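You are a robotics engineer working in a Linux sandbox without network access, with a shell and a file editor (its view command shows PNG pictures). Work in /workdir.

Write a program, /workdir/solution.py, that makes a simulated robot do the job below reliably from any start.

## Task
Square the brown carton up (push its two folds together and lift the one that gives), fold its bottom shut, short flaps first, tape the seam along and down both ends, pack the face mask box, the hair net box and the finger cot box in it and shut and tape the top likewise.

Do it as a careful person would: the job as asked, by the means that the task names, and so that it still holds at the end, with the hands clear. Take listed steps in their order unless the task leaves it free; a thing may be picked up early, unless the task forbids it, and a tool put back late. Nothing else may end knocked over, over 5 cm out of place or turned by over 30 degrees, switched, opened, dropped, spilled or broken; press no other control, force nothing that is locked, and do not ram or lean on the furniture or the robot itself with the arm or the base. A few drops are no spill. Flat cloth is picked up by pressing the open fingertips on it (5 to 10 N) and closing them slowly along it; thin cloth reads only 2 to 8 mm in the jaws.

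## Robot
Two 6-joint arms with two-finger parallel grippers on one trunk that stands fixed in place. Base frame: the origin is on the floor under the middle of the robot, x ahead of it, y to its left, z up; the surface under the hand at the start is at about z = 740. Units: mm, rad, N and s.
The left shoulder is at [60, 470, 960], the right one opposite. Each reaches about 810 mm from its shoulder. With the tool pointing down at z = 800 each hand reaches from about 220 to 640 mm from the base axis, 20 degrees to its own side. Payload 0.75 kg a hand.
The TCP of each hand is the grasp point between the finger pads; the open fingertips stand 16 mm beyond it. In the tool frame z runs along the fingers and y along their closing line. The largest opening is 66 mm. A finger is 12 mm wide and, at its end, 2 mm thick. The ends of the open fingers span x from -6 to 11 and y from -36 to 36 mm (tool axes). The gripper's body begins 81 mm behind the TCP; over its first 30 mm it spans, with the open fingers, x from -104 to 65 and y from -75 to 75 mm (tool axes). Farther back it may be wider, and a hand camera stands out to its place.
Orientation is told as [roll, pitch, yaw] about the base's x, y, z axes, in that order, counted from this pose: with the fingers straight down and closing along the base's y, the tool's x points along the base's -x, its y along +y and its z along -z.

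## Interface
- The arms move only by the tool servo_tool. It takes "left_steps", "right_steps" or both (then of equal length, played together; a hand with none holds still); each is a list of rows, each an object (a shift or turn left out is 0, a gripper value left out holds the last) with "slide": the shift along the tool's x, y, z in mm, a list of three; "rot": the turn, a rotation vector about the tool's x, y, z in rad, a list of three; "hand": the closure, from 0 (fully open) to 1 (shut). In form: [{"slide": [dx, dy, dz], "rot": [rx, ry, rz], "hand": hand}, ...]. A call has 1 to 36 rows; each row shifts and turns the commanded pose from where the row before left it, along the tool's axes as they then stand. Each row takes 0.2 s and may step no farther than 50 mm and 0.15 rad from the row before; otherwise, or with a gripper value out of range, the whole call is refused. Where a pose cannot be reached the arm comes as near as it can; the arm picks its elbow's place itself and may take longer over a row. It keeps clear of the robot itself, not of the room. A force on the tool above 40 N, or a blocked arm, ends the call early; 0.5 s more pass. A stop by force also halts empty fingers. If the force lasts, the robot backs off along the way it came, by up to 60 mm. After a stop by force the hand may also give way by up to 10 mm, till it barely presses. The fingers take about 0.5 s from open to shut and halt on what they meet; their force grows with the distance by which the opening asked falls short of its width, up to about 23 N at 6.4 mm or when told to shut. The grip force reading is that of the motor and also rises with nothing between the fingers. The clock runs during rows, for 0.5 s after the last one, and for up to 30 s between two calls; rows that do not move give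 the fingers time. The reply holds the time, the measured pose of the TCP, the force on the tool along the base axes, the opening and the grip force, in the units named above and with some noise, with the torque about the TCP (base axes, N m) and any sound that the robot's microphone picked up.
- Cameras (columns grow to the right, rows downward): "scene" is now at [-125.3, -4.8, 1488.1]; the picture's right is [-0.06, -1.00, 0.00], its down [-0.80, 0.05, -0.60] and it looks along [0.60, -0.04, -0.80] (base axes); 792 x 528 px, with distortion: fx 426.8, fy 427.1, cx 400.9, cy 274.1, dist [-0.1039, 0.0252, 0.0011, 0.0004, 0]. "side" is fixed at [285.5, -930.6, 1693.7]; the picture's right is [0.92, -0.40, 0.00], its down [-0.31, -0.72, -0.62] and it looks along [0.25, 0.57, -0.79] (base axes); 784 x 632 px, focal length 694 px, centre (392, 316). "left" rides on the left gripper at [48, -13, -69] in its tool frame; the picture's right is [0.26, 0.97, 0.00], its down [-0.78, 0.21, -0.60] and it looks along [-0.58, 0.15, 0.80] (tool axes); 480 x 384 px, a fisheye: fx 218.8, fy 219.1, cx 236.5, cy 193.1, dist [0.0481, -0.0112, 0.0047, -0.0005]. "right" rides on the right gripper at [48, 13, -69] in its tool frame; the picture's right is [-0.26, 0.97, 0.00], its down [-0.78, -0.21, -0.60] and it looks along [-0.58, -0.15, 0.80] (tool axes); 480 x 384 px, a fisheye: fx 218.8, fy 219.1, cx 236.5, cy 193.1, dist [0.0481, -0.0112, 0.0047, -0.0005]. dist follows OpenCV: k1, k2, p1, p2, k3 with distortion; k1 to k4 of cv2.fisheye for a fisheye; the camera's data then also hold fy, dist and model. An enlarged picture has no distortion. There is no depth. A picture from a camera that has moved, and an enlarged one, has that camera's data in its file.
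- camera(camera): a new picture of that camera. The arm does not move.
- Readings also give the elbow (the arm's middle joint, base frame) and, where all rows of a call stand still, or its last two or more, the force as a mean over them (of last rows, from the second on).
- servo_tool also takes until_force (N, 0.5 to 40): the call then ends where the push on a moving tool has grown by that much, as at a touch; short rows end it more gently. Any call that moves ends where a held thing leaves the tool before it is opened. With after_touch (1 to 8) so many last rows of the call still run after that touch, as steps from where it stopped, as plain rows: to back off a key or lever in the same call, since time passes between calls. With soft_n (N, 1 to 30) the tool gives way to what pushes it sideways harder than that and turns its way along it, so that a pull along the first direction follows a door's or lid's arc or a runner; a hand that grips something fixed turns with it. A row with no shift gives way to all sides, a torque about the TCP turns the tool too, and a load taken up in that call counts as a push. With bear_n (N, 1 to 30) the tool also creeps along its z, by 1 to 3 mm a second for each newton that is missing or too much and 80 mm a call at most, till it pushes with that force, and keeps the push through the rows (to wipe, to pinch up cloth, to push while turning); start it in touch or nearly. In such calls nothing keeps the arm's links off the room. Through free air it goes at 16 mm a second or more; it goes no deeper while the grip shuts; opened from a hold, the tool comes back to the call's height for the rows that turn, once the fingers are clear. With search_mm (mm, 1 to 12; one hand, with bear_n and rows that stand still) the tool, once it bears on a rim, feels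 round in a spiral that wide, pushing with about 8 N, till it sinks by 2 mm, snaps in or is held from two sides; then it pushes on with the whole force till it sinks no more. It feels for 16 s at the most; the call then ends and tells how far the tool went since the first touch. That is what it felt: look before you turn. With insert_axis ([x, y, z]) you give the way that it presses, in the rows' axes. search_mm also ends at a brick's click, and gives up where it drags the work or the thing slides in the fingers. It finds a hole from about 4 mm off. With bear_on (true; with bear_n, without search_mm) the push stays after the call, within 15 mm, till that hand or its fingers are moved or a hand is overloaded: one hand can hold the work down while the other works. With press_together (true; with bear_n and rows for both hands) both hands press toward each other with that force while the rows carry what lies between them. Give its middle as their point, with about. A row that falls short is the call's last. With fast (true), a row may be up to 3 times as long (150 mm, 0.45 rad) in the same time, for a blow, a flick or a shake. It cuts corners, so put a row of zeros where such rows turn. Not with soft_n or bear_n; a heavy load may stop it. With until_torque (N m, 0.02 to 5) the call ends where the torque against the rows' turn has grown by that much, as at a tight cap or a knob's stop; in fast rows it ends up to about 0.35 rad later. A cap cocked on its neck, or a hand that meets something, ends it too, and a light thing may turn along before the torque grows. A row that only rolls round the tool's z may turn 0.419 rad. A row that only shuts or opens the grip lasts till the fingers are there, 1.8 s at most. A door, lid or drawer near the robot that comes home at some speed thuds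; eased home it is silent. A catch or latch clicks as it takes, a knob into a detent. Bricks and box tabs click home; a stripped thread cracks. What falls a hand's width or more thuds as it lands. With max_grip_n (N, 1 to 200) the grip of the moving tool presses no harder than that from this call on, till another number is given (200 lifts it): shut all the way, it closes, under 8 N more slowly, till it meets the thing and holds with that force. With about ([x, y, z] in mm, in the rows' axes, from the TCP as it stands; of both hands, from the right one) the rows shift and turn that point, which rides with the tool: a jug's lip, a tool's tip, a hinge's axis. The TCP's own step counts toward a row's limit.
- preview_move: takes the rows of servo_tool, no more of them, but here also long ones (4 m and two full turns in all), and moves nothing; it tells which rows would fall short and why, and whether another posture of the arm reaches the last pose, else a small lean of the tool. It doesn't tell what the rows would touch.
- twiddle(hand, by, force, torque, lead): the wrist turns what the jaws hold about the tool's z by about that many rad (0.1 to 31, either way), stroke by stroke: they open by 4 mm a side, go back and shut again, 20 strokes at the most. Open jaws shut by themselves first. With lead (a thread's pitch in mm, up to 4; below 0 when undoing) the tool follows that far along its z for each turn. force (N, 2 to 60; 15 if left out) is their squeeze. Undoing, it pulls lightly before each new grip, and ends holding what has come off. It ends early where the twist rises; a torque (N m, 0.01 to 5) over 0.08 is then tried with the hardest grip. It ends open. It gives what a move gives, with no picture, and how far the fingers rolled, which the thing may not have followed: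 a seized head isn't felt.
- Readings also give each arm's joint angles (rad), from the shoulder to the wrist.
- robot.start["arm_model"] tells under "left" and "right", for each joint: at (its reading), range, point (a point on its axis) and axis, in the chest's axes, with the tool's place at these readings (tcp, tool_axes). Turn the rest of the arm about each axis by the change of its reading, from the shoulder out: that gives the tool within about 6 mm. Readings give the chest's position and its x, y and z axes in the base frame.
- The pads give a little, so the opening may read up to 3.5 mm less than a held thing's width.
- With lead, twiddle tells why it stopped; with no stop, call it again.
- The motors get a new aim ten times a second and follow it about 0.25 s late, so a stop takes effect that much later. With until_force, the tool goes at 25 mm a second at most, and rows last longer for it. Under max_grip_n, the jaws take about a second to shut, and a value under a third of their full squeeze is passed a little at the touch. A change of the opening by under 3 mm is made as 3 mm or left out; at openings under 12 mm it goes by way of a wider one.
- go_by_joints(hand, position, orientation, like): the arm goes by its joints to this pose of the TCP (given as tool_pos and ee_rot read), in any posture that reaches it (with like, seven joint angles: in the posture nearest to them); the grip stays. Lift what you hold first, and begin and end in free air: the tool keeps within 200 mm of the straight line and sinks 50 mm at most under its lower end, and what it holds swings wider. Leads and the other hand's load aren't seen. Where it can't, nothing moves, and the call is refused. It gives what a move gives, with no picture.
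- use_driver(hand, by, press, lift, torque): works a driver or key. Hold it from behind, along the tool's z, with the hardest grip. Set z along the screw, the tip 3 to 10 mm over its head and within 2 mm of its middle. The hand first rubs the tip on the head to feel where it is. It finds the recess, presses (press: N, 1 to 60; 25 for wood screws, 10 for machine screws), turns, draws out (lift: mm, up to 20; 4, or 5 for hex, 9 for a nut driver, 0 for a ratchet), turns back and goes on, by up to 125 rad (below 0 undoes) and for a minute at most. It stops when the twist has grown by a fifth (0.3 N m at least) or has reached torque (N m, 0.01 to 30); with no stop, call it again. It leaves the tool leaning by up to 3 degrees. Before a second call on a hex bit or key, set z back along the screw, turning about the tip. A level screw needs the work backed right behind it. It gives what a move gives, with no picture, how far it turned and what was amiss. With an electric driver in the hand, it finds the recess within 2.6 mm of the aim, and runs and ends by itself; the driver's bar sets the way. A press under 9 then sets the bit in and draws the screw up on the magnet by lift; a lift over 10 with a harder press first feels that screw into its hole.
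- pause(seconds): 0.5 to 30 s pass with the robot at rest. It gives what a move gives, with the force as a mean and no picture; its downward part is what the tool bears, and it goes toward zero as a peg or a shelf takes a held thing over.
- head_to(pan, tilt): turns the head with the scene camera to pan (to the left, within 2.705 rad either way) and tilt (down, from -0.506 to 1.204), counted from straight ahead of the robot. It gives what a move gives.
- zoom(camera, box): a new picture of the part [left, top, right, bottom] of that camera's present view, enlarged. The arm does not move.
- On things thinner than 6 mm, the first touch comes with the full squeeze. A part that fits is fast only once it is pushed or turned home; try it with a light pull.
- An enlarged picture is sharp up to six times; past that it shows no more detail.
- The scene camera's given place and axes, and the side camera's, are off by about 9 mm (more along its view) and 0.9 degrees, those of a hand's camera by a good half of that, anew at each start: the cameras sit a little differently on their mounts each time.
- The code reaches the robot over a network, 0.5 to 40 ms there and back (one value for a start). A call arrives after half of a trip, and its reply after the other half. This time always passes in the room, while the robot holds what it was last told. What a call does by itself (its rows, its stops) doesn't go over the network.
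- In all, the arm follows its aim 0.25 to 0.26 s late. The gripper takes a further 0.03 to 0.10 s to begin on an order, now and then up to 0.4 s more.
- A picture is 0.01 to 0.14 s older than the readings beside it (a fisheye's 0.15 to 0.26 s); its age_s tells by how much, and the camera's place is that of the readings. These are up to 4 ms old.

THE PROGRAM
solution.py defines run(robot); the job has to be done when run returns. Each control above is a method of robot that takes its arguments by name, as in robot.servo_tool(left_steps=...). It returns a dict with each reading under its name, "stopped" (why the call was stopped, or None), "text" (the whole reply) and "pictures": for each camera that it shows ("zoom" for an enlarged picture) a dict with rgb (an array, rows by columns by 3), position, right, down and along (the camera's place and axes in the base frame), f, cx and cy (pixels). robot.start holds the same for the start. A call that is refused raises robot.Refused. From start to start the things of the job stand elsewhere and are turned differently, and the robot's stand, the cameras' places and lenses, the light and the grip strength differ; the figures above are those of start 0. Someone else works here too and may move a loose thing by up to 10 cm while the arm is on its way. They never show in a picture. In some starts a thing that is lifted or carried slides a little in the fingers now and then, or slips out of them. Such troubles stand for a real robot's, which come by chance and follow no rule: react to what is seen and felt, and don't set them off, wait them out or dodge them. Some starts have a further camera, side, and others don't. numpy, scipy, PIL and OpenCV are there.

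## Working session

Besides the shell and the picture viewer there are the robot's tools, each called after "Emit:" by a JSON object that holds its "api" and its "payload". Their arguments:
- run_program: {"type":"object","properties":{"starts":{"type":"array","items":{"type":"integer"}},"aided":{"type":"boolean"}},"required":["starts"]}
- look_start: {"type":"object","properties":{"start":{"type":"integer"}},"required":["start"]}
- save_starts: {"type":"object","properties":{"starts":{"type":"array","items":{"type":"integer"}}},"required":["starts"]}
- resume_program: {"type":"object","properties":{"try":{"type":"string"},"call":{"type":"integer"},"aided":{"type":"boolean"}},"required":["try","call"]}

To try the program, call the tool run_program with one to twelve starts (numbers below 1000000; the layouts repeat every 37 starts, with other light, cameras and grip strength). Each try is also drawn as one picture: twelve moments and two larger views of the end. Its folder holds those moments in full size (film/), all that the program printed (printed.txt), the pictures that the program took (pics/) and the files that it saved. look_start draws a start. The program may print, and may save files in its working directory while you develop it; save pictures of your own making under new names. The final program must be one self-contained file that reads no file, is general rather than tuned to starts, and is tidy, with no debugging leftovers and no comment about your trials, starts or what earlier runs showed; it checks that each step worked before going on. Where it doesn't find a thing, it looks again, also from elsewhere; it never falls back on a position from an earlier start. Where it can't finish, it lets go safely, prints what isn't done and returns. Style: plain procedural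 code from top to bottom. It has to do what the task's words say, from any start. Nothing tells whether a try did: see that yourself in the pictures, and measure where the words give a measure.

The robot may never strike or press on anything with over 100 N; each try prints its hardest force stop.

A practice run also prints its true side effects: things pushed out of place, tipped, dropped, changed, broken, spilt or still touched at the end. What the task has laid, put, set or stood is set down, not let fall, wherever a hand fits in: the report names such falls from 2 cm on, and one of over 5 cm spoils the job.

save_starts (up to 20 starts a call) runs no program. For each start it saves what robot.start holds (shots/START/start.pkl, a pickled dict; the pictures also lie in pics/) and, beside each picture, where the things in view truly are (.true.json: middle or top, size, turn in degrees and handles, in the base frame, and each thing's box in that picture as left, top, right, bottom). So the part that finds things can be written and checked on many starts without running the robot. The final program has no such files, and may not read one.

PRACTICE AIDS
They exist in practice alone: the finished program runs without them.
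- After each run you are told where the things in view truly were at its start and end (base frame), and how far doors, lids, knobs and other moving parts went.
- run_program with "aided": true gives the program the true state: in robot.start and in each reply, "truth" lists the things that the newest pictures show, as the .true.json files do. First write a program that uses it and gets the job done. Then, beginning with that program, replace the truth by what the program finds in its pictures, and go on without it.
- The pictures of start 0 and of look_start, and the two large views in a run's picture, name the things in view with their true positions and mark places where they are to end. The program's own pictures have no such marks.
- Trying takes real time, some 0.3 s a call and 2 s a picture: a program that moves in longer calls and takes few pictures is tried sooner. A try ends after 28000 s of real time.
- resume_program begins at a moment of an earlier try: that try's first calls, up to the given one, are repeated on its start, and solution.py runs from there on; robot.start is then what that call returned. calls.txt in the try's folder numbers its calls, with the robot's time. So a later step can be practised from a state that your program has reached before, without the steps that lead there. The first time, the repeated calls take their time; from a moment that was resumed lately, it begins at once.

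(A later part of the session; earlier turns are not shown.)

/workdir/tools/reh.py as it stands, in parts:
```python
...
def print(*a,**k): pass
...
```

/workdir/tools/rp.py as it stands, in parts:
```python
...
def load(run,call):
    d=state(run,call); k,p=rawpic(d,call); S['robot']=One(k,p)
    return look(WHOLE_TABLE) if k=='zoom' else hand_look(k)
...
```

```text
truly, at the start (base frame, mm): brown carton middle [535.0, -202.0, 742.0], turned -88.0 degrees; face mask box middle [609.0, 122.0, 765.0], turned -93.0 degrees; brown carton inside top [490.0, -204.0, 828.0], turned -88.0 degrees; hair net box middle [521.0, 127.0, 763.0], turned -93.0 degrees; finger cot box middle [435.0, 132.0, 761.0], turned -93.0 degrees; brown carton front bottom flap middle [441.0, -205.0, 742.0], turned to 0.0 degrees (shut 90.0, open 0.0); brown carton left bottom flap middle [444.0, -170.0, 749.0], turned to 0.0 degrees (shut 90.0, open 0.0); brown carton back bottom flap middle [446.0, -375.0, 752.0], turned to 0.0 degrees (shut 90.0, open 0.0); brown carton right bottom flap middle [451.0, -410.0, 745.0], turned to -0.0 degrees (shut 90.0, open 0.0); brown carton left wall middle [534.0, -167.0, 749.0], turned to 2.0 degrees (shut 90.0, open 0.0); brown carton back wall middle [540.0, -372.0, 752.0], turned to 178.0 degrees (shut 90.0, open 0.0); brown carton left top flap middle [624.0, -165.0, 749.0], turned to 0.0 degrees (shut 90.0, open 0.0); brown carton front top flap middle [629.0, -200.0, 742.0], turned to 0.0 degrees (shut 90.0, open 0.0); brown carton back top flap middle [633.0, -370.0, 752.0], turned to 0.0 degrees (shut 90.0, open 0.0); red tape gun middle [506.0, -617.0, 769.0], turned 26.0 degrees
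truly, at the end (base frame, mm): brown carton middle [449.0, -164.0, 792.0], turned -69.0 degrees; face mask box middle [351.0, -145.0, 768.0], turned -69.0 degrees; brown carton inside top [368.0, -195.0, 748.0], turned -69.0 degrees; hair net box middle [352.0, -146.0, 808.0], turned -70.0 degrees; finger cot box middle [391.0, -252.0, 764.0], turned 111.0 degrees; red tape gun middle [496.0, -625.0, 769.0], turned 25.0 degrees; brown carton right top flap middle [396.0, -272.0, 839.0], turned to 89.9 degrees (shut 90.0, open 0.0); brown carton right wall middle [413.0, -312.0, 792.0], turned to 87.7 degrees (shut 90.0, open 0.0); brown carton back top flap middle [330.0, -217.0, 843.0], turned to 90.2 degrees (shut 90.0, open 0.0); brown carton back wall middle [290.0, -232.0, 792.0], turned to 92.3 degrees (shut 90.0, open 0.0); brown carton front top flap middle [409.0, -180.0, 843.0], turned to 90.2 degrees (shut 90.0, open 0.0)
truly, parts that move: brown carton front bottom flap turns from 90 (shut) to 0 (open) degrees: 0 at the start, -1.5 to 90.3 on the way, 90 at the end; brown carton left bottom flap turns from 90 (shut) to 0 (open) degrees: 0 at the start, 0 to 101.6 on the way, 89.7 at the end; brown carton back bottom flap turns from 90 (shut) to 0 (open) degrees: 0 at the start, -1.6 to 90.3 on the way, 90 at the end; brown carton right bottom flap turns from 90 (shut) to 0 (open) degrees: -0 at the start, -0 to 113.9 on the way, 89.7 at the end; brown carton left wall turns from 90 (shut) to 0 (open) degrees: 2 at the start, 2 to 116.4 on the way, 87.7 at the end; brown carton back wall turns from 90 (shut) to 0 (open) degrees: 178 at the start, 63.6 to 178 on the way, 92.3 at the end; brown carton left top flap turns from 90 (shut) to 0 (open) degrees: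 0 at the start, 0 to 96.6 on the way, 89.9 at the end; brown carton front top flap turns from 90 (shut) to 0 (open) degrees: 0 at the start, -2 to 90.3 on the way, 90.2 at the end
The carton is packed and taped shut.

start 6: the program ran to its end; ended at 1177 s after 715 calls; force stops 0; side effects: none; picture: runs/087_start6/film.png
truly, at the start (base frame, mm): brown carton middle [366.0, -172.0, 742.0], turned -79.0 degrees; face mask box middle [350.0, 175.0, 765.0], turned 66.0 degrees; brown carton inside top [322.0, -181.0, 828.0], turned -79.0 degrees; hair net box middle [431.0, 139.0, 763.0], turned 66.0 degrees; finger cot box middle [509.0, 104.0, 761.0], turned 66.0 degrees; brown carton back top flap middle [492.0, -320.0, 752.0], turned to 0.0 degrees (shut 90.0, open 0.0); brown carton back wall middle [400.0, -339.0, 752.0], turned to 178.0 degrees (shut 90.0, open 0.0); brown carton right top flap middle [495.0, -355.0, 745.0], turned to -0.0 degrees (shut 90.0, open 0.0); brown carton right wall middle [407.0, -373.0, 745.0], turned to 2.0 degrees (shut 90.0, open 0.0); brown carton back bottom flap middle [308.0, -357.0, 752.0], turned to 0.0 degrees (shut 90.0, open 0.0); brown carton right bottom flap middle [318.0, -391.0, 745.0], turned to -0.0 degrees (shut 90.0, open 0.0); brown carton front top flap middle [458.0, -154.0, 742.0], turned to 0.0 degrees (shut 90.0, open 0.0); order tray middle [431.0, 139.0, 745.0], turned 66.0 degrees; red tape gun middle [423.0, -578.0, 769.0], turned -11.0 degrees; brown carton left top flap middle [447.0, -120.0, 749.0], turned to 0.0 degrees (shut 90.0, open 0.0); brown carton left wall middle [359.0, -138.0, 749.0], turned to 2.0 degrees (shut 90.0, open 0.0)
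truly, at the end (base frame, mm): brown carton middle [454.0, -155.0, 792.0], turned -68.0 degrees; face mask box middle [359.0, -142.0, 768.0], turned 111.0 degrees; brown carton inside top [373.0, -188.0, 748.0], turned -68.0 degrees; hair net box middle [360.0, -141.0, 808.0], turned 111.0 degrees; finger cot box middle [401.0, -246.0, 764.0], turned -68.0 degrees; red tape gun middle [416.0, -574.0, 769.0], turned -12.0 degrees; brown carton right top flap middle [403.0, -264.0, 839.0], turned to 89.9 degrees (shut 90.0, open 0.0); brown carton right wall middle [420.0, -304.0, 792.0], turned to 87.7 degrees (shut 90.0, open 0.0); brown carton back top flap middle [335.0, -210.0, 843.0], turned to 90.2 degrees (shut 90.0, open 0.0); brown carton back wall middle [295.0, -226.0, 792.0], turned to 92.3 degrees (shut 90.0, open 0.0); brown carton right bottom flap middle [403.0, -264.0, 745.0], turned to 89.7 degrees (shut 90.0, open 0.0)
truly, parts that move: brown carton back top flap turns from 90 (shut) to 0 (open) degrees: 0 at the start, -1.1 to 90.3 on the way, 90.2 at the end; brown carton back wall turns from 90 (shut) to 0 (open) degrees: 178 at the start, 63.6 to 178 on the way, 92.3 at the end; brown carton right top flap turns from 90 (shut) to 0 (open) degrees: -0 at the start, -0 to 109.4 on the way, 89.9 at the end; brown carton right wall turns from 90 (shut) to 0 (open) degrees: 2 at the start, 2 to 116.4 on the way, 87.7 at the end; brown carton back bottom flap turns from 90 (shut) to 0 (open) degrees: 0 at the start, -1.9 to 90.3 on the way, 90 at the end; brown carton right bottom flap turns from 90 (shut) to 0 (open) degrees: -0 at the start, -0 to 111.3 on the way, 89.7 at the end; brown carton front top flap turns from 90 (shut) to 0 (open)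 degrees: 0 at the start, -2.2 to 90.3 on the way, 90.2 at the end; brown carton left top flap turns from 90 (shut) to 0 (open) degrees: 0 at the start, 0 to 96.8 on the way, 89.9 at the end
The carton is packed and taped shut.

start 7: the program ran to its end; ended at 1186 s after 715 calls; force stops 0; side effects: none; picture: runs/087_start7/film.png
truly, at the start (base frame, mm): brown carton middle [353.0, -185.0, 742.0], turned -90.0 degrees; face mask box middle [533.0, 77.0, 765.0], turned -101.0 degrees; brown carton inside top [308.0, -185.0, 828.0], turned -90.0 degrees; hair net box middle [447.0, 94.0, 763.0], turned -101.0 degrees; finger cot box middle [363.0, 110.0, 761.0], turned -101.0 degrees; brown carton back top flap middle [447.0, -355.0, 752.0], turned to 0.0 degrees (shut 90.0, open 0.0); brown carton back wall middle [353.0, -355.0, 752.0], turned to 178.0 degrees (shut 90.0, open 0.0); brown carton front top flap middle [447.0, -185.0, 742.0], turned to 0.0 degrees (shut 90.0, open 0.0); brown carton right top flap middle [443.0, -390.0, 745.0], turned to -0.0 degrees (shut 90.0, open 0.0); brown carton left top flap middle [443.0, -150.0, 749.0], turned to 0.0 degrees (shut 90.0, open 0.0); brown carton right wall middle [353.0, -390.0, 745.0], turned to 2.0 degrees (shut 90.0, open 0.0); brown carton left wall middle [353.0, -150.0, 749.0], turned to 2.0 degrees (shut 90.0, open 0.0); order tray middle [447.0, 94.0, 745.0], turned -101.0 degrees; brown carton back bottom flap middle [259.0, -355.0, 752.0], turned to 0.0 degrees (shut 90.0, open 0.0); brown carton front bottom flap middle [259.0, -185.0, 742.0], turned to 0.0 degrees (shut 90.0, open 0.0); brown carton right bottom flap middle [263.0, -390.0, 745.0], turned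 to -0.0 degrees (shut 90.0, open 0.0)
truly, at the end (base frame, mm): brown carton middle [447.0, -171.0, 792.0], turned -69.0 degrees; face mask box middle [348.0, -154.0, 768.0], turned -69.0 degrees; brown carton inside top [366.0, -202.0, 748.0], turned -69.0 degrees; hair net box middle [349.0, -154.0, 808.0], turned -70.0 degrees; finger cot box middle [389.0, -263.0, 764.0], turned 111.0 degrees; red tape gun middle [364.0, -599.0, 769.0], turned 0.0 degrees; brown carton right top flap middle [394.0, -279.0, 839.0], turned to 89.9 degrees (shut 90.0, open 0.0); brown carton right wall middle [411.0, -319.0, 792.0], turned to 87.7 degrees (shut 90.0, open 0.0); brown carton back top flap middle [328.0, -223.0, 843.0], turned to 90.2 degrees (shut 90.0, open 0.0); brown carton back wall middle [288.0, -239.0, 792.0], turned to 92.3 degrees (shut 90.0, open 0.0); brown carton right bottom flap middle [394.0, -279.0, 745.0], turned to 89.7 degrees (shut 90.0, open 0.0); brown carton front top flap middle [407.0, -186.0, 843.0], turned to 90.2 degrees (shut 90.0, open 0.0)
truly, parts that move: brown carton back top flap turns from 90 (shut) to 0 (open) degrees: 0 at the start, -1.2 to 90.3 on the way, 90.2 at the end; brown carton back wall turns from 90 (shut) to 0 (open) degrees: 178 at the start, 64 to 178 on the way, 92.3 at the end; brown carton front top flap turns from 90 (shut) to 0 (open) degrees: 0 at the start, -0.6 to 90.3 on the way, 90.2 at the end; brown carton right top flap turns from 90 (shut) to 0 (open) degrees: -0 at the start, -0 to 114.1 on the way, 89.9 at the end; brown carton left top flap turns from 90 (shut) to 0 (open) degrees: 0 at the start, 0 to 97 on the way, 89.9 at the end; brown carton right wall turns from 90 (shut) to 0 (open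) degrees: 2 at the start, 2 to 116 on the way, 87.7 at the end; brown carton left wall turns from 90 (shut) to 0 (open) degrees: 2 at the start, 2 to 116 on the way, 87.7 at the end; brown carton back bottom flap turns from 90 (shut) to 0 (open) degrees: 0 at the start, -0.8 to 90.3 on the way, 90 at the end
The carton is packed and taped shut.

start 9: the program ran to its end; ended at 1143 s after 712 calls; force stops 0; side effects: none; picture: runs/087_start9/film.png
truly, at the start (base frame, mm): brown carton middle [353.0, -135.0, 742.0], turned -90.0 degrees; face mask box middle [252.0, 187.0, 765.0], turned 87.0 degrees; brown carton inside top [308.0, -135.0, 828.0], turned -90.0 degrees; hair net box middle [340.0, 183.0, 763.0], turned 87.0 degrees; finger cot box middle [426.0, 179.0, 761.0], turned 87.0 degrees; brown carton back wall middle [353.0, -305.0, 752.0], turned to 178.0 degrees (shut 90.0, open 0.0); brown carton left wall middle [353.0, -100.0, 749.0], turned to 2.0 degrees (shut 90.0, open 0.0); brown carton front top flap middle [447.0, -135.0, 742.0], turned to 0.0 degrees (shut 90.0, open 0.0); brown carton back top flap middle [447.0, -305.0, 752.0], turned to 0.0 degrees (shut 90.0, open 0.0); brown carton left top flap middle [443.0, -100.0, 749.0], turned to 0.0 degrees (shut 90.0, open 0.0); brown carton front bottom flap middle [259.0, -135.0, 742.0], turned to 0.0 degrees (shut 90.0, open 0.0); brown carton back bottom flap middle [259.0, -305.0, 752.0], turned to 0.0 degrees (shut 90.0, open 0.0); brown carton left bottom flap middle [263.0, -100.0, 749.0], turned to 0.0 degrees (shut 90.0, open 0.0); order tray middle [340.0, 183.0, 745.0], turned 87.0 degrees; red tape gun middle [373.0, -550.0, 769.0], turned 0.0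 degrees
truly, at the end (base frame, mm): brown carton middle [440.0, -167.0, 792.0], turned -69.0 degrees; face mask box middle [341.0, -152.0, 768.0], turned 110.0 degrees; brown carton inside top [358.0, -198.0, 748.0], turned -69.0 degrees; hair net box middle [342.0, -152.0, 808.0], turned 110.0 degrees; finger cot box middle [381.0, -262.0, 764.0], turned -70.0 degrees; red tape gun middle [363.0, -548.0, 769.0], turned -1.0 degrees; brown carton right top flap middle [386.0, -275.0, 839.0], turned to 89.9 degrees (shut 90.0, open 0.0); brown carton right wall middle [403.0, -315.0, 792.0], turned to 87.7 degrees (shut 90.0, open 0.0); brown carton back top flap middle [320.0, -219.0, 843.0], turned to 90.2 degrees (shut 90.0, open 0.0); brown carton back wall middle [280.0, -234.0, 792.0], turned to 92.3 degrees (shut 90.0, open 0.0); brown carton front top flap middle [399.0, -182.0, 843.0], turned to 90.2 degrees (shut 90.0, open 0.0)
truly, parts that move: brown carton back wall turns from 90 (shut) to 0 (open) degrees: 178 at the start, 65.3 to 178 on the way, 92.3 at the end; brown carton left wall turns from 90 (shut) to 0 (open) degrees: 2 at the start, 2 to 114.7 on the way, 87.7 at the end; brown carton front top flap turns from 90 (shut) to 0 (open) degrees: 0 at the start, -0.4 to 90.3 on the way, 90.2 at the end; brown carton back top flap turns from 90 (shut) to 0 (open) degrees: 0 at the start, -0.8 to 90.3 on the way, 90.2 at the end; brown carton left top flap turns from 90 (shut) to 0 (open) degrees: 0 at the start, 0 to 93.7 on the way, 89.9 at the end; brown carton front bottom flap turns from 90 (shut) to 0 (open) degrees: 0 at the start, -1.1 to 90.3 on the way, 90 at the end; brown carton back bottom flap turns from 90 (shut) to 0 (open)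 degrees: 0 at the start, -1.1 to 90.3 on the way, 90 at the end; brown carton left bottom flap turns from 90 (shut) to 0 (open) degrees: 0 at the start, 0 to 103.4 on the way, 89.7 at the end
The carton is packed and taped shut.

start 48: the program ran to its end; ended at 1171 s after 717 calls; force stops 0; side effects: none; picture: runs/087_start48/film.png
truly, at the start (base frame, mm): brown carton middle [353.0, -135.0, 742.0], turned -90.0 degrees; face mask box middle [528.0, 151.0, 765.0], turned -90.0 degrees; brown carton inside top [308.0, -135.0, 828.0], turned -90.0 degrees; hair net box middle [440.0, 151.0, 763.0], turned -90.0 degrees; finger cot box middle [354.0, 151.0, 761.0], turned -90.0 degrees; brown carton back wall middle [353.0, -305.0, 752.0], turned to 178.0 degrees (shut 90.0, open 0.0); brown carton left wall middle [353.0, -100.0, 749.0], turned to 2.0 degrees (shut 90.0, open 0.0); brown carton back top flap middle [447.0, -305.0, 752.0], turned to 0.0 degrees (shut 90.0, open 0.0); brown carton front top flap middle [447.0, -135.0, 742.0], turned to 0.0 degrees (shut 90.0, open 0.0); brown carton back bottom flap middle [259.0, -305.0, 752.0], turned to 0.0 degrees (shut 90.0, open 0.0); brown carton left top flap middle [443.0, -100.0, 749.0], turned to 0.0 degrees (shut 90.0, open 0.0); brown carton front bottom flap middle [259.0, -135.0, 742.0], turned to 0.0 degrees (shut 90.0, open 0.0); brown carton right wall middle [353.0, -340.0, 745.0], turned to 2.0 degrees (shut 90.0, open 0.0); brown carton left bottom flap middle [263.0, -100.0, 749.0], turned to 0.0 degrees (shut 90.0, open 0.0); brown carton right top flap middle [443.0, -340.0, 745.0], turned to -0.0 degrees (shut 90.0, open 0.0); order tray middle [440.0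, 151.0, 745.0], turned -90.0 degrees
truly, at the end (base frame, mm): brown carton middle [438.0, -177.0, 792.0], turned -70.0 degrees; face mask box middle [339.0, -157.0, 768.0], turned -70.0 degrees; brown carton inside top [356.0, -206.0, 748.0], turned -70.0 degrees; hair net box middle [341.0, -162.0, 808.0], turned -70.0 degrees; finger cot box middle [379.0, -270.0, 764.0], turned 110.0 degrees; red tape gun middle [367.0, -559.0, 769.0], turned 0.0 degrees; brown carton right top flap middle [383.0, -284.0, 839.0], turned to 89.9 degrees (shut 90.0, open 0.0); brown carton right wall middle [399.0, -324.0, 792.0], turned to 87.7 degrees (shut 90.0, open 0.0); brown carton back top flap middle [317.0, -227.0, 843.0], turned to 90.2 degrees (shut 90.0, open 0.0); brown carton back wall middle [277.0, -242.0, 792.0], turned to 92.3 degrees (shut 90.0, open 0.0); brown carton right bottom flap middle [383.0, -284.0, 745.0], turned to 89.7 degrees (shut 90.0, open 0.0); brown carton front top flap middle [397.0, -192.0, 843.0], turned to 90.2 degrees (shut 90.0, open 0.0)
truly, parts that move: brown carton back wall turns from 90 (shut) to 0 (open) degrees: 178 at the start, 63.7 to 178 on the way, 92.3 at the end; brown carton left wall turns from 90 (shut) to 0 (open) degrees: 2 at the start, 2 to 116.3 on the way, 87.7 at the end; brown carton back top flap turns from 90 (shut) to 0 (open) degrees: 0 at the start, -0.8 to 90.3 on the way, 90.2 at the end; brown carton front top flap turns from 90 (shut) to 0 (open) degrees: 0 at the start, -0.6 to 90.3 on the way, 90.2 at the end; brown carton back bottom flap turns from 90 (shut) to 0 (open) degrees: 0 at the start, -1.3 to 90.3 on the way, 90 at the end; brown carton left top flap turns from 90 (shut) to 0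 (open) degrees: 0 at the start, 0 to 94.5 on the way, 89.9 at the end; brown carton front bottom flap turns from 90 (shut) to 0 (open) degrees: 0 at the start, -1.2 to 90.3 on the way, 90 at the end; brown carton right wall turns from 90 (shut) to 0 (open) degrees: 2 at the start, 2 to 116.3 on the way, 87.7 at the end
The carton is packed and taped shut.

start 13: the program ran to its end; ended at 1177 s after 732 calls; force stops 0; side effects: none; picture: runs/087_start13/film.png
truly, at the start (base frame, mm): brown carton middle [454.0, -171.0, 742.0], turned -69.0 degrees; face mask box middle [474.0, 146.0, 765.0], turned -100.0 degrees; brown carton inside top [412.0, -187.0, 828.0], turned -69.0 degrees; hair net box middle [387.0, 162.0, 763.0], turned -100.0 degrees; finger cot box middle [303.0, 178.0, 761.0], turned -100.0 degrees; brown carton left bottom flap middle [357.0, -171.0, 749.0], turned to 0.0 degrees (shut 90.0, open 0.0); brown carton front bottom flap middle [367.0, -205.0, 742.0], turned to 0.0 degrees (shut 90.0, open 0.0); brown carton left wall middle [441.0, -138.0, 749.0], turned to 2.0 degrees (shut 90.0, open 0.0); order tray middle [387.0, 162.0, 745.0], turned -100.0 degrees; brown carton back bottom flap middle [429.0, -363.0, 752.0], turned to 0.0 degrees (shut 90.0, open 0.0); brown carton left top flap middle [525.0, -105.0, 749.0], turned to 0.0 degrees (shut 90.0, open 0.0); brown carton front top flap middle [541.0, -137.0, 742.0], turned to 0.0 degrees (shut 90.0, open 0.0); brown carton back wall middle [516.0, -329.0, 752.0], turned to 178.0 degrees (shut 90.0, open 0.0); brown carton right bottom flap middle [445.0, -395.0, 745.0], turned to -0.0 degrees (shut 90.0, open 0.0); brown carton right wall middle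 [529.0, -362.0, 745.0], turned to 2.0 degrees (shut 90.0, open 0.0); brown carton back top flap middle [603.0, -295.0, 752.0], turned to 0.0 degrees (shut 90.0, open 0.0)
truly, at the end (base frame, mm): brown carton middle [454.0, -150.0, 792.0], turned -67.0 degrees; face mask box middle [359.0, -135.0, 768.0], turned -68.0 degrees; brown carton inside top [374.0, -183.0, 748.0], turned -67.0 degrees; hair net box middle [359.0, -134.0, 808.0], turned -68.0 degrees; finger cot box middle [402.0, -242.0, 764.0], turned 113.0 degrees; red tape gun middle [400.0, -571.0, 769.0], turned 2.0 degrees; brown carton right top flap middle [405.0, -259.0, 839.0], turned to 89.9 degrees (shut 90.0, open 0.0); brown carton right wall middle [423.0, -299.0, 792.0], turned to 87.7 degrees (shut 90.0, open 0.0); brown carton back top flap middle [337.0, -206.0, 843.0], turned to 90.2 degrees (shut 90.0, open 0.0); brown carton back wall middle [297.0, -223.0, 792.0], turned to 92.3 degrees (shut 90.0, open 0.0)
truly, parts that move: brown carton left bottom flap turns from 90 (shut) to 0 (open) degrees: 0 at the start, 0 to 97.9 on the way, 89.7 at the end; brown carton front bottom flap turns from 90 (shut) to 0 (open) degrees: 0 at the start, -1.5 to 90.3 on the way, 90 at the end; brown carton left wall turns from 90 (shut) to 0 (open) degrees: 2 at the start, 2 to 115.8 on the way, 87.7 at the end; brown carton back bottom flap turns from 90 (shut) to 0 (open) degrees: 0 at the start, -1.8 to 90.3 on the way, 90 at the end; brown carton left top flap turns from 90 (shut) to 0 (open) degrees: 0 at the start, 0 to 93 on the way, 89.9 at the end; brown carton front top flap turns from 90 (shut) to 0 (open) degrees: 0 at the start, -2 to 90.3 on the way, 90.2 at the end; brown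 carton back wall turns from 90 (shut) to 0 (open) degrees: 178 at the start, 64.2 to 178 on the way, 92.3 at the end; brown carton right bottom flap turns from 90 (shut) to 0 (open) degrees: -0 at the start, -0 to 111.3 on the way, 89.7 at the end
The carton is packed and taped shut.

start 14: the program ran to its end; ended at 1189 s after 711 calls; force stops 0; side effects: none; picture: runs/087_start14/film.png
truly, at the start (base frame, mm): brown carton middle [444.0, -128.0, 742.0], turned -90.0 degrees; face mask box middle [375.0, 132.0, 765.0], turned 106.0 degrees; brown carton inside top [399.0, -128.0, 828.0], turned -90.0 degrees; hair net box middle [460.0, 156.0, 763.0], turned 106.0 degrees; finger cot box middle [542.0, 180.0, 761.0], turned 106.0 degrees; brown carton front bottom flap middle [350.0, -128.0, 742.0], turned to 0.0 degrees (shut 90.0, open 0.0); brown carton left bottom flap middle [354.0, -92.0, 749.0], turned to 0.0 degrees (shut 90.0, open 0.0); brown carton back bottom flap middle [350.0, -297.0, 752.0], turned to 0.0 degrees (shut 90.0, open 0.0); brown carton left wall middle [444.0, -93.0, 749.0], turned to 2.0 degrees (shut 90.0, open 0.0); brown carton back wall middle [444.0, -298.0, 752.0], turned to 178.0 degrees (shut 90.0, open 0.0); order tray middle [460.0, 156.0, 745.0], turned 106.0 degrees; brown carton right bottom flap middle [354.0, -333.0, 745.0], turned to -0.0 degrees (shut 90.0, open 0.0); brown carton right wall middle [443.0, -333.0, 745.0], turned to 2.0 degrees (shut 90.0, open 0.0); brown carton front top flap middle [538.0, -128.0, 742.0], turned to 0.0 degrees (shut 90.0, open 0.0); brown carton left top flap middle [534.0, -93.0, 749.0], turned to 0.0 degrees (shut 90.0, open 0.0); brown carton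 back top flap middle [537.0, -298.0, 752.0], turned to 0.0 degrees (shut 90.0, open 0.0)
truly, at the end (base frame, mm): brown carton middle [444.0, -169.0, 792.0], turned -71.0 degrees; face mask box middle [349.0, -147.0, 768.0], turned 109.0 degrees; brown carton inside top [362.0, -198.0, 748.0], turned -71.0 degrees; hair net box middle [349.0, -146.0, 808.0], turned 109.0 degrees; finger cot box middle [385.0, -256.0, 764.0], turned -70.0 degrees; red tape gun middle [419.0, -574.0, 769.0], turned -1.0 degrees; brown carton right top flap middle [388.0, -276.0, 839.0], turned to 89.9 degrees (shut 90.0, open 0.0); brown carton right wall middle [404.0, -316.0, 792.0], turned to 87.7 degrees (shut 90.0, open 0.0); brown carton back top flap middle [324.0, -219.0, 843.0], turned to 90.2 degrees (shut 90.0, open 0.0); brown carton back wall middle [283.0, -233.0, 792.0], turned to 92.3 degrees (shut 90.0, open 0.0); brown carton right bottom flap middle [388.0, -276.0, 745.0], turned to 89.7 degrees (shut 90.0, open 0.0)
truly, parts that move: brown carton front bottom flap turns from 90 (shut) to 0 (open) degrees: 0 at the start, -1.3 to 90.3 on the way, 90 at the end; brown carton left bottom flap turns from 90 (shut) to 0 (open) degrees: 0 at the start, 0 to 99.6 on the way, 89.7 at the end; brown carton back bottom flap turns from 90 (shut) to 0 (open) degrees: 0 at the start, -1 to 90.3 on the way, 90 at the end; brown carton left wall turns from 90 (shut) to 0 (open) degrees: 2 at the start, 2 to 116.4 on the way, 87.7 at the end; brown carton back wall turns from 90 (shut) to 0 (open) degrees: 178 at the start, 63.6 to 178 on the way, 92.3 at the end; brown carton right bottom flap turns from 90 (shut) to 0 (open) degrees: -0 at the start, -0 to 114.4 on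 the way, 89.7 at the end; brown carton right wall turns from 90 (shut) to 0 (open) degrees: 2 at the start, 2 to 116.4 on the way, 87.7 at the end; brown carton front top flap turns from 90 (shut) to 0 (open) degrees: 0 at the start, -1.7 to 90.3 on the way, 90.2 at the end
The carton is packed and taped shut.

start 15: the program ran to its end; ended at 2059 s after 1149 calls; force stops 0; side effects: none; picture: runs/087_start15/film.png
truly, at the start (base frame, mm): face mask box middle [566.0, 208.0, 765.0], turned -91.0 degrees; brown carton inside top [412.0, -127.0, 828.0], turned -78.0 degrees; hair net box middle [478.0, 209.0, 763.0], turned -91.0 degrees; finger cot box middle [392.0, 211.0, 761.0], turned -91.0 degrees; brown carton left bottom flap middle [361.0, -102.0, 749.0], turned to 0.0 degrees (shut 90.0, open 0.0); brown carton front bottom flap middle [364.0, -137.0, 742.0], turned to 0.0 degrees (shut 90.0, open 0.0); order tray middle [478.0, 209.0, 745.0], turned -91.0 degrees; brown carton left wall middle [449.0, -84.0, 749.0], turned to 2.0 degrees (shut 90.0, open 0.0); brown carton back bottom flap middle [398.0, -304.0, 752.0], turned to 0.0 degrees (shut 90.0, open 0.0); brown carton back wall middle [490.0, -285.0, 752.0], turned to 178.0 degrees (shut 90.0, open 0.0); brown carton left top flap middle [537.0, -66.0, 749.0], turned to 0.0 degrees (shut 90.0, open 0.0); brown carton right bottom flap middle [409.0, -337.0, 745.0], turned to -0.0 degrees (shut 90.0, open 0.0); brown carton front top flap middle [548.0, -99.0, 742.0], turned to 0.0 degrees (shut 90.0, open 0.0); brown carton back top flap middle [582.0, -266.0, 752.0], turned to 0.0 degrees (shut 90.0, open 0.0); brown carton right top flap middle [585.0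, -301.0, 745.0], turned to -0.0 degrees (shut 90.0, open 0.0)
truly, at the end (base frame, mm): brown carton middle [442.0, -164.0, 792.0], turned -70.0 degrees; face mask box middle [339.0, -138.0, 768.0], turned -68.0 degrees; brown carton inside top [361.0, -193.0, 748.0], turned -70.0 degrees; hair net box middle [341.0, -142.0, 808.0], turned -70.0 degrees; finger cot box middle [377.0, -245.0, 764.0], turned 107.0 degrees; red tape gun middle [441.0, -487.0, 769.0], turned 18.0 degrees; brown carton right top flap middle [387.0, -271.0, 839.0], turned to 89.7 degrees (shut 90.0, open 0.0); brown carton right wall middle [403.0, -311.0, 792.0], turned to 87.7 degrees (shut 90.0, open 0.0); brown carton back top flap middle [322.0, -214.0, 844.0], turned to 89.0 degrees (shut 90.0, open 0.0); brown carton back wall middle [281.0, -228.0, 792.0], turned to 92.3 degrees (shut 90.0, open 0.0); brown carton right bottom flap middle [387.0, -271.0, 745.0], turned to 89.7 degrees (shut 90.0, open 0.0)
truly, parts that move: brown carton left bottom flap turns from 90 (shut) to 0 (open) degrees: 0 at the start, 0 to 100.9 on the way, 89.7 at the end; brown carton front bottom flap turns from 90 (shut) to 0 (open) degrees: 0 at the start, -1.1 to 90.3 on the way, 90 at the end; brown carton left wall turns from 90 (shut) to 0 (open) degrees: 2 at the start, 2 to 115.4 on the way, 87.7 at the end; brown carton back bottom flap turns from 90 (shut) to 0 (open) degrees: 0 at the start, -1.2 to 90.3 on the way, 90 at the end; brown carton back wall turns from 90 (shut) to 0 (open) degrees: 178 at the start, 64.6 to 178 on the way, 92.3 at the end; brown carton left top flap turns from 90 (shut) to 0 (open) degrees: 0 at the start, 0 to 97 on the way, 89.7 at the end; brown carton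 right bottom flap turns from 90 (shut) to 0 (open) degrees: -0 at the start, -0 to 113.9 on the way, 89.7 at the end; brown carton front top flap turns from 90 (shut) to 0 (open) degrees: 0 at the start, -2.2 to 90.3 on the way, 89.9 at the end
Once more, because the tape does not stick
Once more, because the tape does not stick
Once more, because the tape does not stick
The carton is packed and taped shut.

start 16: the program ran to its end; ended at 1170 s after 694 calls; force stops 0; side effects: none; picture: runs/087_start16/film.png
truly, at the start (base frame, mm): brown carton middle [387.0, -197.0, 742.0], turned -62.0 degrees; face mask box middle [472.0, 68.0, 765.0], turned -106.0 degrees; brown carton inside top [347.0, -218.0, 828.0], turned -62.0 degrees; hair net box middle [387.0, 93.0, 763.0], turned -106.0 degrees; finger cot box middle [305.0, 117.0, 761.0], turned -106.0 degrees; brown carton back bottom flap middle [385.0, -391.0, 752.0], turned to 0.0 degrees (shut 90.0, open 0.0); brown carton back wall middle [467.0, -346.0, 752.0], turned to 178.0 degrees (shut 90.0, open 0.0); order tray middle [387.0, 93.0, 745.0], turned -106.0 degrees; brown carton back top flap middle [550.0, -301.0, 752.0], turned to 0.0 degrees (shut 90.0, open 0.0); brown carton front bottom flap middle [304.0, -241.0, 742.0], turned to 0.0 degrees (shut 90.0, open 0.0); brown carton left bottom flap middle [291.0, -209.0, 749.0], turned to 0.0 degrees (shut 90.0, open 0.0); brown carton left wall middle [370.0, -166.0, 749.0], turned to 2.0 degrees (shut 90.0, open 0.0); brown carton front top flap middle [469.0, -152.0, 742.0], turned to 0.0 degrees (shut 90.0, open 0.0); brown carton left top flap middle [449.0, -123.0, 749.0], turned to 0.0 degrees (shut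 90.0, open 0.0); red tape gun middle [427.0, -616.0, 769.0], turned 10.0 degrees
truly, at the end (base frame, mm): brown carton middle [444.0, -199.0, 792.0], turned -70.0 degrees; face mask box middle [344.0, -179.0, 768.0], turned -70.0 degrees; brown carton inside top [363.0, -229.0, 748.0], turned -70.0 degrees; hair net box middle [345.0, -181.0, 808.0], turned -70.0 degrees; finger cot box middle [385.0, -289.0, 764.0], turned 111.0 degrees; red tape gun middle [415.0, -616.0, 769.0], turned 10.0 degrees; brown carton right top flap middle [390.0, -306.0, 839.0], turned to 89.9 degrees (shut 90.0, open 0.0); brown carton right wall middle [406.0, -346.0, 792.0], turned to 87.7 degrees (shut 90.0, open 0.0); brown carton back top flap middle [324.0, -250.0, 843.0], turned to 90.2 degrees (shut 90.0, open 0.0); brown carton back wall middle [284.0, -265.0, 792.0], turned to 92.3 degrees (shut 90.0, open 0.0); brown carton front top flap middle [404.0, -214.0, 843.0], turned to 90.2 degrees (shut 90.0, open 0.0)
truly, parts that move: brown carton back bottom flap turns from 90 (shut) to 0 (open) degrees: 0 at the start, -1.7 to 90.3 on the way, 90 at the end; brown carton back wall turns from 90 (shut) to 0 (open) degrees: 178 at the start, 64.8 to 178 on the way, 92.3 at the end; brown carton back top flap turns from 90 (shut) to 0 (open) degrees: 0 at the start, -1.1 to 90.3 on the way, 90.2 at the end; brown carton front bottom flap turns from 90 (shut) to 0 (open) degrees: 0 at the start, -1.3 to 90.3 on the way, 90 at the end; brown carton left bottom flap turns from 90 (shut) to 0 (open) degrees: 0 at the start, 0 to 101 on the way, 89.7 at the end; brown carton left wall turns from 90 (shut) to 0 (open) degrees: 2 at the start, 2 to 115.2 on the way, 87.7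 at the end; brown carton front top flap turns from 90 (shut) to 0 (open) degrees: 0 at the start, -0.2 to 90.3 on the way, 90.2 at the end; brown carton left top flap turns from 90 (shut) to 0 (open) degrees: 0 at the start, 0 to 97 on the way, 89.9 at the end
The carton is packed and taped shut.
```

```bash
cd /workdir; mkdir -p /tmp/dev_087; cp dev/{base,v,f,cal,dbg,s1,s2,s3,s4,t1}.py /tmp/dev_087/; for d in runs/087_*; do echo "$d: $(grep -h 'TAPE' $d/notes.txt | sed 's/.*min//' | tr '\n' ' ') | $(grep -c 'STOP\|REACH' $d/notes.txt) | $(grep -h 'rolled -\?[0-9]' $d/notes.txt | awk '{print $3}' | tr '\n' ' ')"; done; cat tools/strokes.py; grep -n 'MARK\|AGAIN' runs/087_start15/notes.txt | tr '\n' ' '
```

```text
runs/087_start13:  12  39  56  10  24  59  | 0 | -3 -3 
runs/087_start14:  11  49  55  7  26  57  | 0 | 1 1 
runs/087_start15:  11  41  56  9  11  67  | 2 | -1 -0 
runs/087_start16:  12  41  57  8  26  58  | 0 | -3 -2 
runs/087_start2:  14  51  52  8  30  80  | 0 | 2 3 
runs/087_start37:  14  38  50  11  26  64  | 0 | 0 1 
runs/087_start38:  18  49  51  19  33  60  | 0 | -1 0 
runs/087_start4:  13  61  68  11  41  61  | 0 | 4 4 
runs/087_start48:  11  33  54  9  25  55  | 0 | -1 -1 
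runs/087_start6:  11  39  54  11  24  57  | 0 | -0 0 
runs/087_start7:  15  46  53  16  33  51  | 0 | -0 -0 
runs/087_start9:  11  23  58  10  19  55  | 0 | -1 -0 
import re,sys,glob
run,key=sys.argv[1],sys.argv[2]
for f in sorted(glob.glob('runs/%s_start*/notes.txt'%run)):
    L=open(f).read().split('\n'); print('==',f.split('/')[1]); g=''
    for i,l in enumerate(L):
        if ' GUN ' in l: g=l[l.find('rollerr'):]
        if 'AGAIN' in l or 'FAILED' in l: print('   ',l[:80])
        if ' TAPE ' in l and int(l.split()[-1])<10: print('   ',l[:120])
        if re.match(r'\d+ %s >'%key,l):
            seg=[]
            for m in L[i:i+10]:
                if seg and (re.match(r'\d+ %s >'%key,m) or not (m.startswith('[') or '>' in m)): break
                if m.startswith('['): seg.append(m.replace('rip','r').replace('snap','S').replace(', ',''))
                elif '>' in m: seg.append(m.split('>')[1].strip().replace('psi','p').replace('th',''))
            print(l.split()[0],g[7:],' | '.join(seg))
1:0 MARK 0 31:140 MARK 1 49:179 MARK 2 59:204 MARK 3 83:273 MARK 4 133:372 MARK 5 145:396 MARK 6 165:455 MARK 7 183:502 MARK 8 201:553 MARK 9 228:627 MARK 10 276:736 AGAIN the tape does not stick 327:865 AGAIN the tape does not stick 380:991 AGAIN the tape does not stick 451:1145 MARK 11 
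```

```bash
cd /workdir; sed -n '228,455p' runs/087_start15/notes.txt | sed 's/ c\[.*| \([lr]\) p/ \1 p/; s/rip/r/g; s/snap/S/g' | cut -c1-130 | awk '{printf "%s%s", ($0 ~ /^\[/ ? " " : "\n"), $0}' | head -135
```

```text
627 MARK 10
630 SEEN carton [362 -198 -68 92 90 90 91 90] bad0.03 d0.4 c[359 -198 792] yaw-68 sh88 B90/90/90/90 T90/90/90/90
632 SEEN tape gun [469 -584 21] bad0.29 d0.4
634 SEEN tape gun right [466 -584 21] bad0.44 d1.2 err[2. 0.]
645 grped r p[372 -648 779] e[0 2 1] r0.4 F[1 0 1] w22
645 PLAN ground [466 -584 21] cost0.00 [1 1 1 1 1]
648 hard r p[507 -594 1031] e[4 4 7] r1.5 F[6 -2 -4] w22
649 GUN [-130 -29 -4 -46 0 -1] bad0.29 true th-46 psi-0 sp[-129 -29 -2] rollerr[1 1 1]
652 GUN [-133 -27 -5 -46 0 -1] bad0.22 true th-45 psi-1 sp[-130 -29 -1] rollerr[3 0 1]
655 -40 30 > -35 2 31 th-45 psi-1 c -1 -3 [r]
656 -40 4 > -39 1 16 th-45 psi-1 c -1 -3 [r, r, r]
658 85 4 > 84 -2 17 th-45 psi1 c -1 -3 [S]
661 GUN [-133 -27 -5 -45 0 0] bad0.29 true th-45 psi0 sp[-130 -29 -3] rollerr[2 -4 4]
667 brace l p[395 -88 863] e[0 1 3] r0.4 F[-2 3 21] w24
671 -150 -33 > -154 -3 -30 th-45 psi-1 c -1 -3 [r]
672 -124 -33 > -140 -10 -35 th-44 psi5 c -1 -3 [r]
674 -124 3 > -135 -7 6 th-44 psi6 c -1 -3
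681 -104 37 > -110 4 42 th-45 psi1 c -1 -3
682 -104 11 > -113 -6 15 th-44 psi1 c -1 -3 [S]
685 118 11 > 112 -8 16 th-44 psi1 c -1 -3
691 -104 37 > -113 -5 41 th-44 psi1 c -1 -3 [r]
692 -104 11 > -112 -13 15 th-45 psi0 c -1 -3 [S]
695 118 11 > 113 -17 15 th-44 psi1 c -1 -3
701 -104 37 > -111 8 42 th-45 psi0 c -1 -3 [r]
702 -104 11 > -109 5 15 th-44 psi-0 c -1 -3 [S]
705 118 11 > 112 0 15 th-44 psi1 c -1 -3
711 -104 37 > -109 3 40 th-44 psi0 c -1 -3 [r]
712 -104 11 > -109 -5 15 th-44 psi0 c -1 -3 [S]
715 118 11 > 115 -9 15 th-44 psi0 c -1 -3
721 -104 37 > -111 -15 44 th-44 psi-0 c -1 -3
722 -104 11 > -108 -25 15 th-44 psi0 c -1 -3
725 118 11 > 115 -30 15 th-44 psi0 c -1 -3
731 -104 37 > -109 21 41 th-44 psi-0 c -1 -3
732 -104 11 > -107 15 15 th-44 psi0 c -1 -3 [r, S]
735 118 11 > 115 9 15 th-44 psi0 c -1 -3
736 AGAIN the tape does not stick
737 PLAN ground [485 -468 32] cost0.06 [1 1 1 1 1]
739 GUN [-135 -27 -5 -44 0 0] bad0.21 true th-44 psi1 sp[-132 -30 -2] rollerr[2 -6 3]
741 nose r p[546 -457 1005] e[0 5 14] r1.4 F[1 0 -1] w22
743 laid r p[383 -563 784] e[-1 -1 13] r0.6 F[-4 0 0] w22
744 slid r p[361 -533 784] e[-2 0 12] r1.5 F[2 -1 -1] w22
749 SEEN tape gun [474 -465 19] bad0.27 d0.6
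751 SEEN carton [362 -198 -68 92 90 90 90 90] bad0.03 d0.3 c[360 -198 792] yaw-68 sh88 B90/90/90/90 T90/90/90/90
753 SEEN tape gun [474 -466 19] bad0.28 d0.6
755 SEEN tape gun right [469 -466 19] bad0.45 d0.7 err[2. 1.]
766 grped r p[372 -527 781] e[-2 1 3] r0.3 F[2 -1 2] w22
766 PLAN ground [499 -466 19] cost0.05 [1 1 1 1 1]
767 slid r p[401 -527 791] e[-3 1 13] r1.0 F[-4 1 -1] w22
771 SEEN tape gun [501 -464 20] bad0.28 d0.5 err[7. 1.]
773 SEEN tape gun right [496 -465 21] bad0.44 d0.8 err[3. 0.]
784 grped r p[401 -527 781] e[-2 2 3] r0.5 F[-1 2 1] w22
787 hard r p[535 -474 1031] e[1 5 7] r1.6 F[8 -1 -5] w22
788 GUN [-131 -28 -2 -43 0 0] bad0.23 true th-43 psi0 sp[-128 -30 1] rollerr[3 -2 1]
790 GUN [-131 -27 -2 -43 0 0] bad0.29 true th-43 psi-0 sp[-129 -30 1] rollerr[3 -3 2]
795 brace l p[395 -88 862] e[0 1 2] r0.6 F[3 -4 21] w24
801 -150 -33 > -153 5 -28 th-43 psi-1 c -1 -3 [r]
802 -124 -33 > -140 0 -32 th-43 psi5 c -1 -3 [r]
804 -124 3 > -137 -1 6 th-43 psi6 c -1 -3
811 -104 37 > -116 10 43 th-42 psi1 c -1 -3
812 -104 11 > -113 2 15 th-42 psi1 c -1 -3 [S]
815 118 11 > 109 2 16 th-42 psi1 c -1 -3
821 -104 37 > -108 5 42 th-42 psi0 c -1 -3 [r]
822 -104 11 > -110 -2 15 th-42 psi1 c -1 -3 [S]
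825 118 11 > 111 -7 16 th-42 psi1 c -1 -3
831 -104 37 > -113 21 41 th-42 psi0 c -1 -3
832 -104 11 > -111 15 15 th-42 psi1 c -1 -3
835 118 11 > 113 10 15 th-42 psi1 c -1 -3
841 -104 37 > -110 13 41 th-42 psi-0 c -1 -3 [r]
842 -104 11 > -109 8 16 th-42 psi0 c -1 -3 [r, r] [S]
845 118 11 > 113 0 15 th-42 psi1 c -1 -3
850 -104 37 > -109 -8 40 th-42 psi-0 c -1 -3 [r]
851 -104 11 > -112 -15 15 th-42 psi0 c -1 -3 [S]
854 118 11 > 114 -19 16 th-42 psi0 c -1 -3
860 -104 37 > -111 21 41 th-42 psi-0 c -1 -3
861 -104 11 > -109 18 15 th-42 psi-0 c -1 -3
864 118 11 > 113 13 15 th-42 psi0 c -1 -3
865 AGAIN the tape does not stick
866 PLAN ground [485 -468 32] cost0.06 [1 1 1 1 1]
868 GUN [-134 -27 -2 -42 0 0] bad0.19 true th-42 psi0 sp[-132 -29 1] rollerr[2 -4 3]
870 nose r p[550 -454 1002] e[0 6 10] r1.3 F[1 0 -2] w22
872 laid r p[385 -561 785] e[0 0 11] r0.3 F[-4 -1 2] w22
873 slid r p[362 -531 784] e[-2 1 9] r1.3 F[0 -1 1] w22
878 SEEN tape gun [474 -464 19] bad0.25 d0.6
880 SEEN carton [362 -198 -68 92 90 90 90 90] bad0.04 d0.3 c[360 -198 792] yaw-68 sh88 B90/90/90/90 T90/90/90/90
882 SEEN tape gun [475 -464 18] bad0.24 d0.5
884 SEEN tape gun right [470 -464 19] bad0.42 d0.8 err[3. -0.]
895 grped r p[373 -523 779] e[-1 2 1] r0.5 F[1 -1 2] w22
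895 PLAN ground [500 -464 19] cost0.05 [1 1 1 1 1]
896 slid r p[401 -525 787] e[-3 0 9] r1.0 F[-5 0 -1] w22
900 SEEN tape gun [501 -464 19] bad0.26 d0.7 err[7. 1.]
902 SEEN tape gun right [497 -464 19] bad0.44 d0.7 err[3. 0.]
911 grped r p[399 -525 777] e[-2 1 -1] r0.5 F[1 0 2] w22
914 hard r p[535 -476 1028] e[1 4 4] r1.4 F[3 0 -6] w22
915 GUN [-130 -31 -5 -45 0 0] bad0.23 true th-45 psi0 sp[-129 -30 -4] rollerr[1 -1 1]
917 GUN [-132 -27 -7 -45 0 0] bad0.30 true th-45 psi1 sp[-129 -29 -4] rollerr[2 -5 3]
922 brace l p[393 -88 861] e[-2 1 1] r0.5 F[-3 4 21] w24
926 -150 -33 > -153 -12 -31 th-45 psi-0 c -1 -3 [r]
927 -124 -33 > -140 -13 -31 th-45 psi5 c -1 -3 [r]
929 -124 3 > -136 -15 6 th-45 psi6 c -1 -3
936 -104 37 > -110 -6 40 th-45 psi1 c -1 -3
937 -104 11 > -109 -13 16 th-45 psi1 c -1 -3 [r, S]
940 118 11 > 110 -16 16 th-45 psi1 c -1 -3
946 -104 37 > -114 -15 39 th-45 psi0 c -1 -3
947 -104 11 > -109 -17 15 th-44 psi1 c -1 -3
950 118 11 > 114 -23 16 th-45 psi1 c -1 -3
956 -104 37 > -113 2 39 th-45 psi0 c -1 -3 [r]
957 -104 11 > -111 -4 16 th-45 psi0 c -1 -3 [r, S]
960 118 11 > 113 -7 16 th-45 psi0 c -1 -3
966 -104 37 > -113 -7 41 th-45 psi0 c -1 -3 [r]
967 -104 11 > -111 -11 15 th-45 psi1 c -1 -3 [S] [r]
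970 118 11 > 113 -16 16 th-45 psi0 c -1 -3 [S]
976 -104 37 > -113 -23 40 th-44 psi-0 c -1 -3
977 -104 11 > -108 -31 16 th-45 psi-0 c -1 -3
980 118 11 > 114 -32 16 th-45 psi0 c -1 -3
986 -104 37 > -112 15 40 th-44 psi-0 c -1 -3 [r]
987 -104 11 > -110 8 16 th-45 psi0 c -1 -3 [r, r] [S]
990 118 11 > 114 2 16 th-45 psi0 c -1 -3
991 AGAIN the tape does not stick
992 PLAN ground [485 -468 32] cost0.06 [1 1 1 1 1]
994 GUN [-136 -27 -7 -44 0 0] bad0.19 true th-44 psi1 sp[-133 -30 -4] rollerr[2 -5 2]
996 nose r p[546 -461 1003] e[1 2 12] r1.2 F[0 0 -2] w22
998 laid r p[383 -564 780] e[0 -2 12] r0.6 F[-4 1 0] w22
999 slid r p[361 -533 780] e[-2 0 10] r1.6 F[0 0 -2] w22
1004 SEEN tape gun [475 -466 19] bad0.27 d0.7
1006 SEEN carton [363 -198 -68 92 90 90 90 90] bad0.07 d0.3 c[360 -199 792] yaw-68 sh88 B90/90/90/90 T90/90/90/89
1008 SEEN tape gun [475 -466 18] bad0.24 d0.5
1010 SEEN tape gun right [470 -466 19] bad0.44 d0.7 err[3. 0.]
1021 grped r p[370 -527 779] e[-4 1 1] r0.9 F[-1 -1 0] w22
1021 PLAN ground [500 -466 19] cost0.05 [1 1 1 1 1]
1022 slid r p[401 -527 789] e[-3 0 11] r1.3 F[-5 0 1] w22
1026 SEEN tape gun [504 -465 20] bad0.28 d0.6 err[7. 0.]
1028 SEEN tape gun right [499 -466 20] bad0.42 d0.7 err[2. -1.]
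1039 grped r p[402 -528 778] e[-3 1 0] r0.6 F[-2 0 1] w22
1042 hard r p[539 -479 1028] e[2 2 4] r1.5 F[5 -1 -6] w22
```

```bash
cd /workdir; grep -h ' TAPE ' runs/087_start{14,16,2,48}/notes.txt | cut -c1-90; python3 - <<'E'
import pickle,glob
for d in sorted(glob.glob('/workdir/runs/087_*')):
    L=pickle.load(open(d+'/log.pkl','rb'))
    T={}
    for l in L:
        for t in l[0].get('truth') or []: T[t['name']]=t
    if d.endswith('13'): print(list(T)); print({k:v for k,v in T['brown carton'].items()})
E
```

```text
376 TAPE 34 28 25 26 21 17 17 12 14 11 13 16 16 18 25 23 30 30 33 36 min 11
380 TAPE 67 65 64 56 55 55 51 51 52 49 min 49
382 TAPE 61 56 59 57 56 55 57 60 56 60 min 55
701 TAPE 22 19 18 16 9 9 8 10 10 13 14 18 17 19 19 19 21 25 24 29 min 7
705 TAPE 30 30 29 30 26 27 31 29 28 30 min 26
707 TAPE 61 62 61 62 62 62 61 60 57 60 min 57
356 TAPE 37 22 17 18 13 12 12 14 15 17 17 22 26 28 32 32 38 35 42 37 min 12
360 TAPE 62 53 54 49 44 45 42 48 41 41 min 41
362 TAPE 67 64 60 58 59 60 57 58 59 60 min 57
684 TAPE 25 24 18 16 10 11 11 12 14 17 15 17 18 19 21 25 25 32 32 31 min 8
688 TAPE 37 34 38 30 35 31 30 28 26 31 min 26
690 TAPE 60 59 58 61 62 61 59 64 62 62 min 58
367 TAPE 28 24 18 20 15 14 16 15 17 16 19 23 25 27 29 30 36 36 43 40 min 14
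371 TAPE 61 67 61 61 62 53 58 53 53 51 min 51
373 TAPE 59 58 57 55 54 53 53 52 53 53 min 52
703 TAPE 21 21 16 14 9 13 8 11 11 14 16 19 20 20 21 23 25 28 32 36 min 8
707 TAPE 40 39 37 33 33 30 31 31 31 31 min 30
709 TAPE 80 81 83 84 86 87 88 90 90 84 min 80
369 TAPE 14 12 12 15 18 21 25 28 29 34 37 40 43 42 45 44 50 50 56 46 min 11
373 TAPE 48 45 42 47 37 33 40 35 34 36 min 33
375 TAPE 62 56 57 56 56 56 55 55 57 54 min 54
707 TAPE 10 9 11 14 14 16 18 18 21 21 23 27 28 33 31 36 37 42 44 41 min 9
711 TAPE 28 30 28 29 31 25 25 29 26 25 min 25
713 TAPE 57 59 55 58 58 58 58 56 56 56 min 55
['brown carton', 'face mask box', 'brown carton inside', 'hair net box', 'finger cot box', 'brown carton left bottom flap', 'brown carton front bottom flap', 'brown carton left wall', 'order tray', 'brown carton back bottom flap', 'brown carton left top flap', 'brown carton front top flap', 'brown carton back wall', 'brown carton right bottom flap', 'brown carton right wall', 'brown carton back top flap', 'red tape gun', 'brown carton right top flap', 'carton leaflet']
{'name': 'brown carton', 'centre': [454.0, -150.0, 792.0], 'size': [240.0, 101.0, 4.0], 'yaw': -67.0, 'tilt': 90, 'foot_top_z': [742.0, 843.0]}
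```

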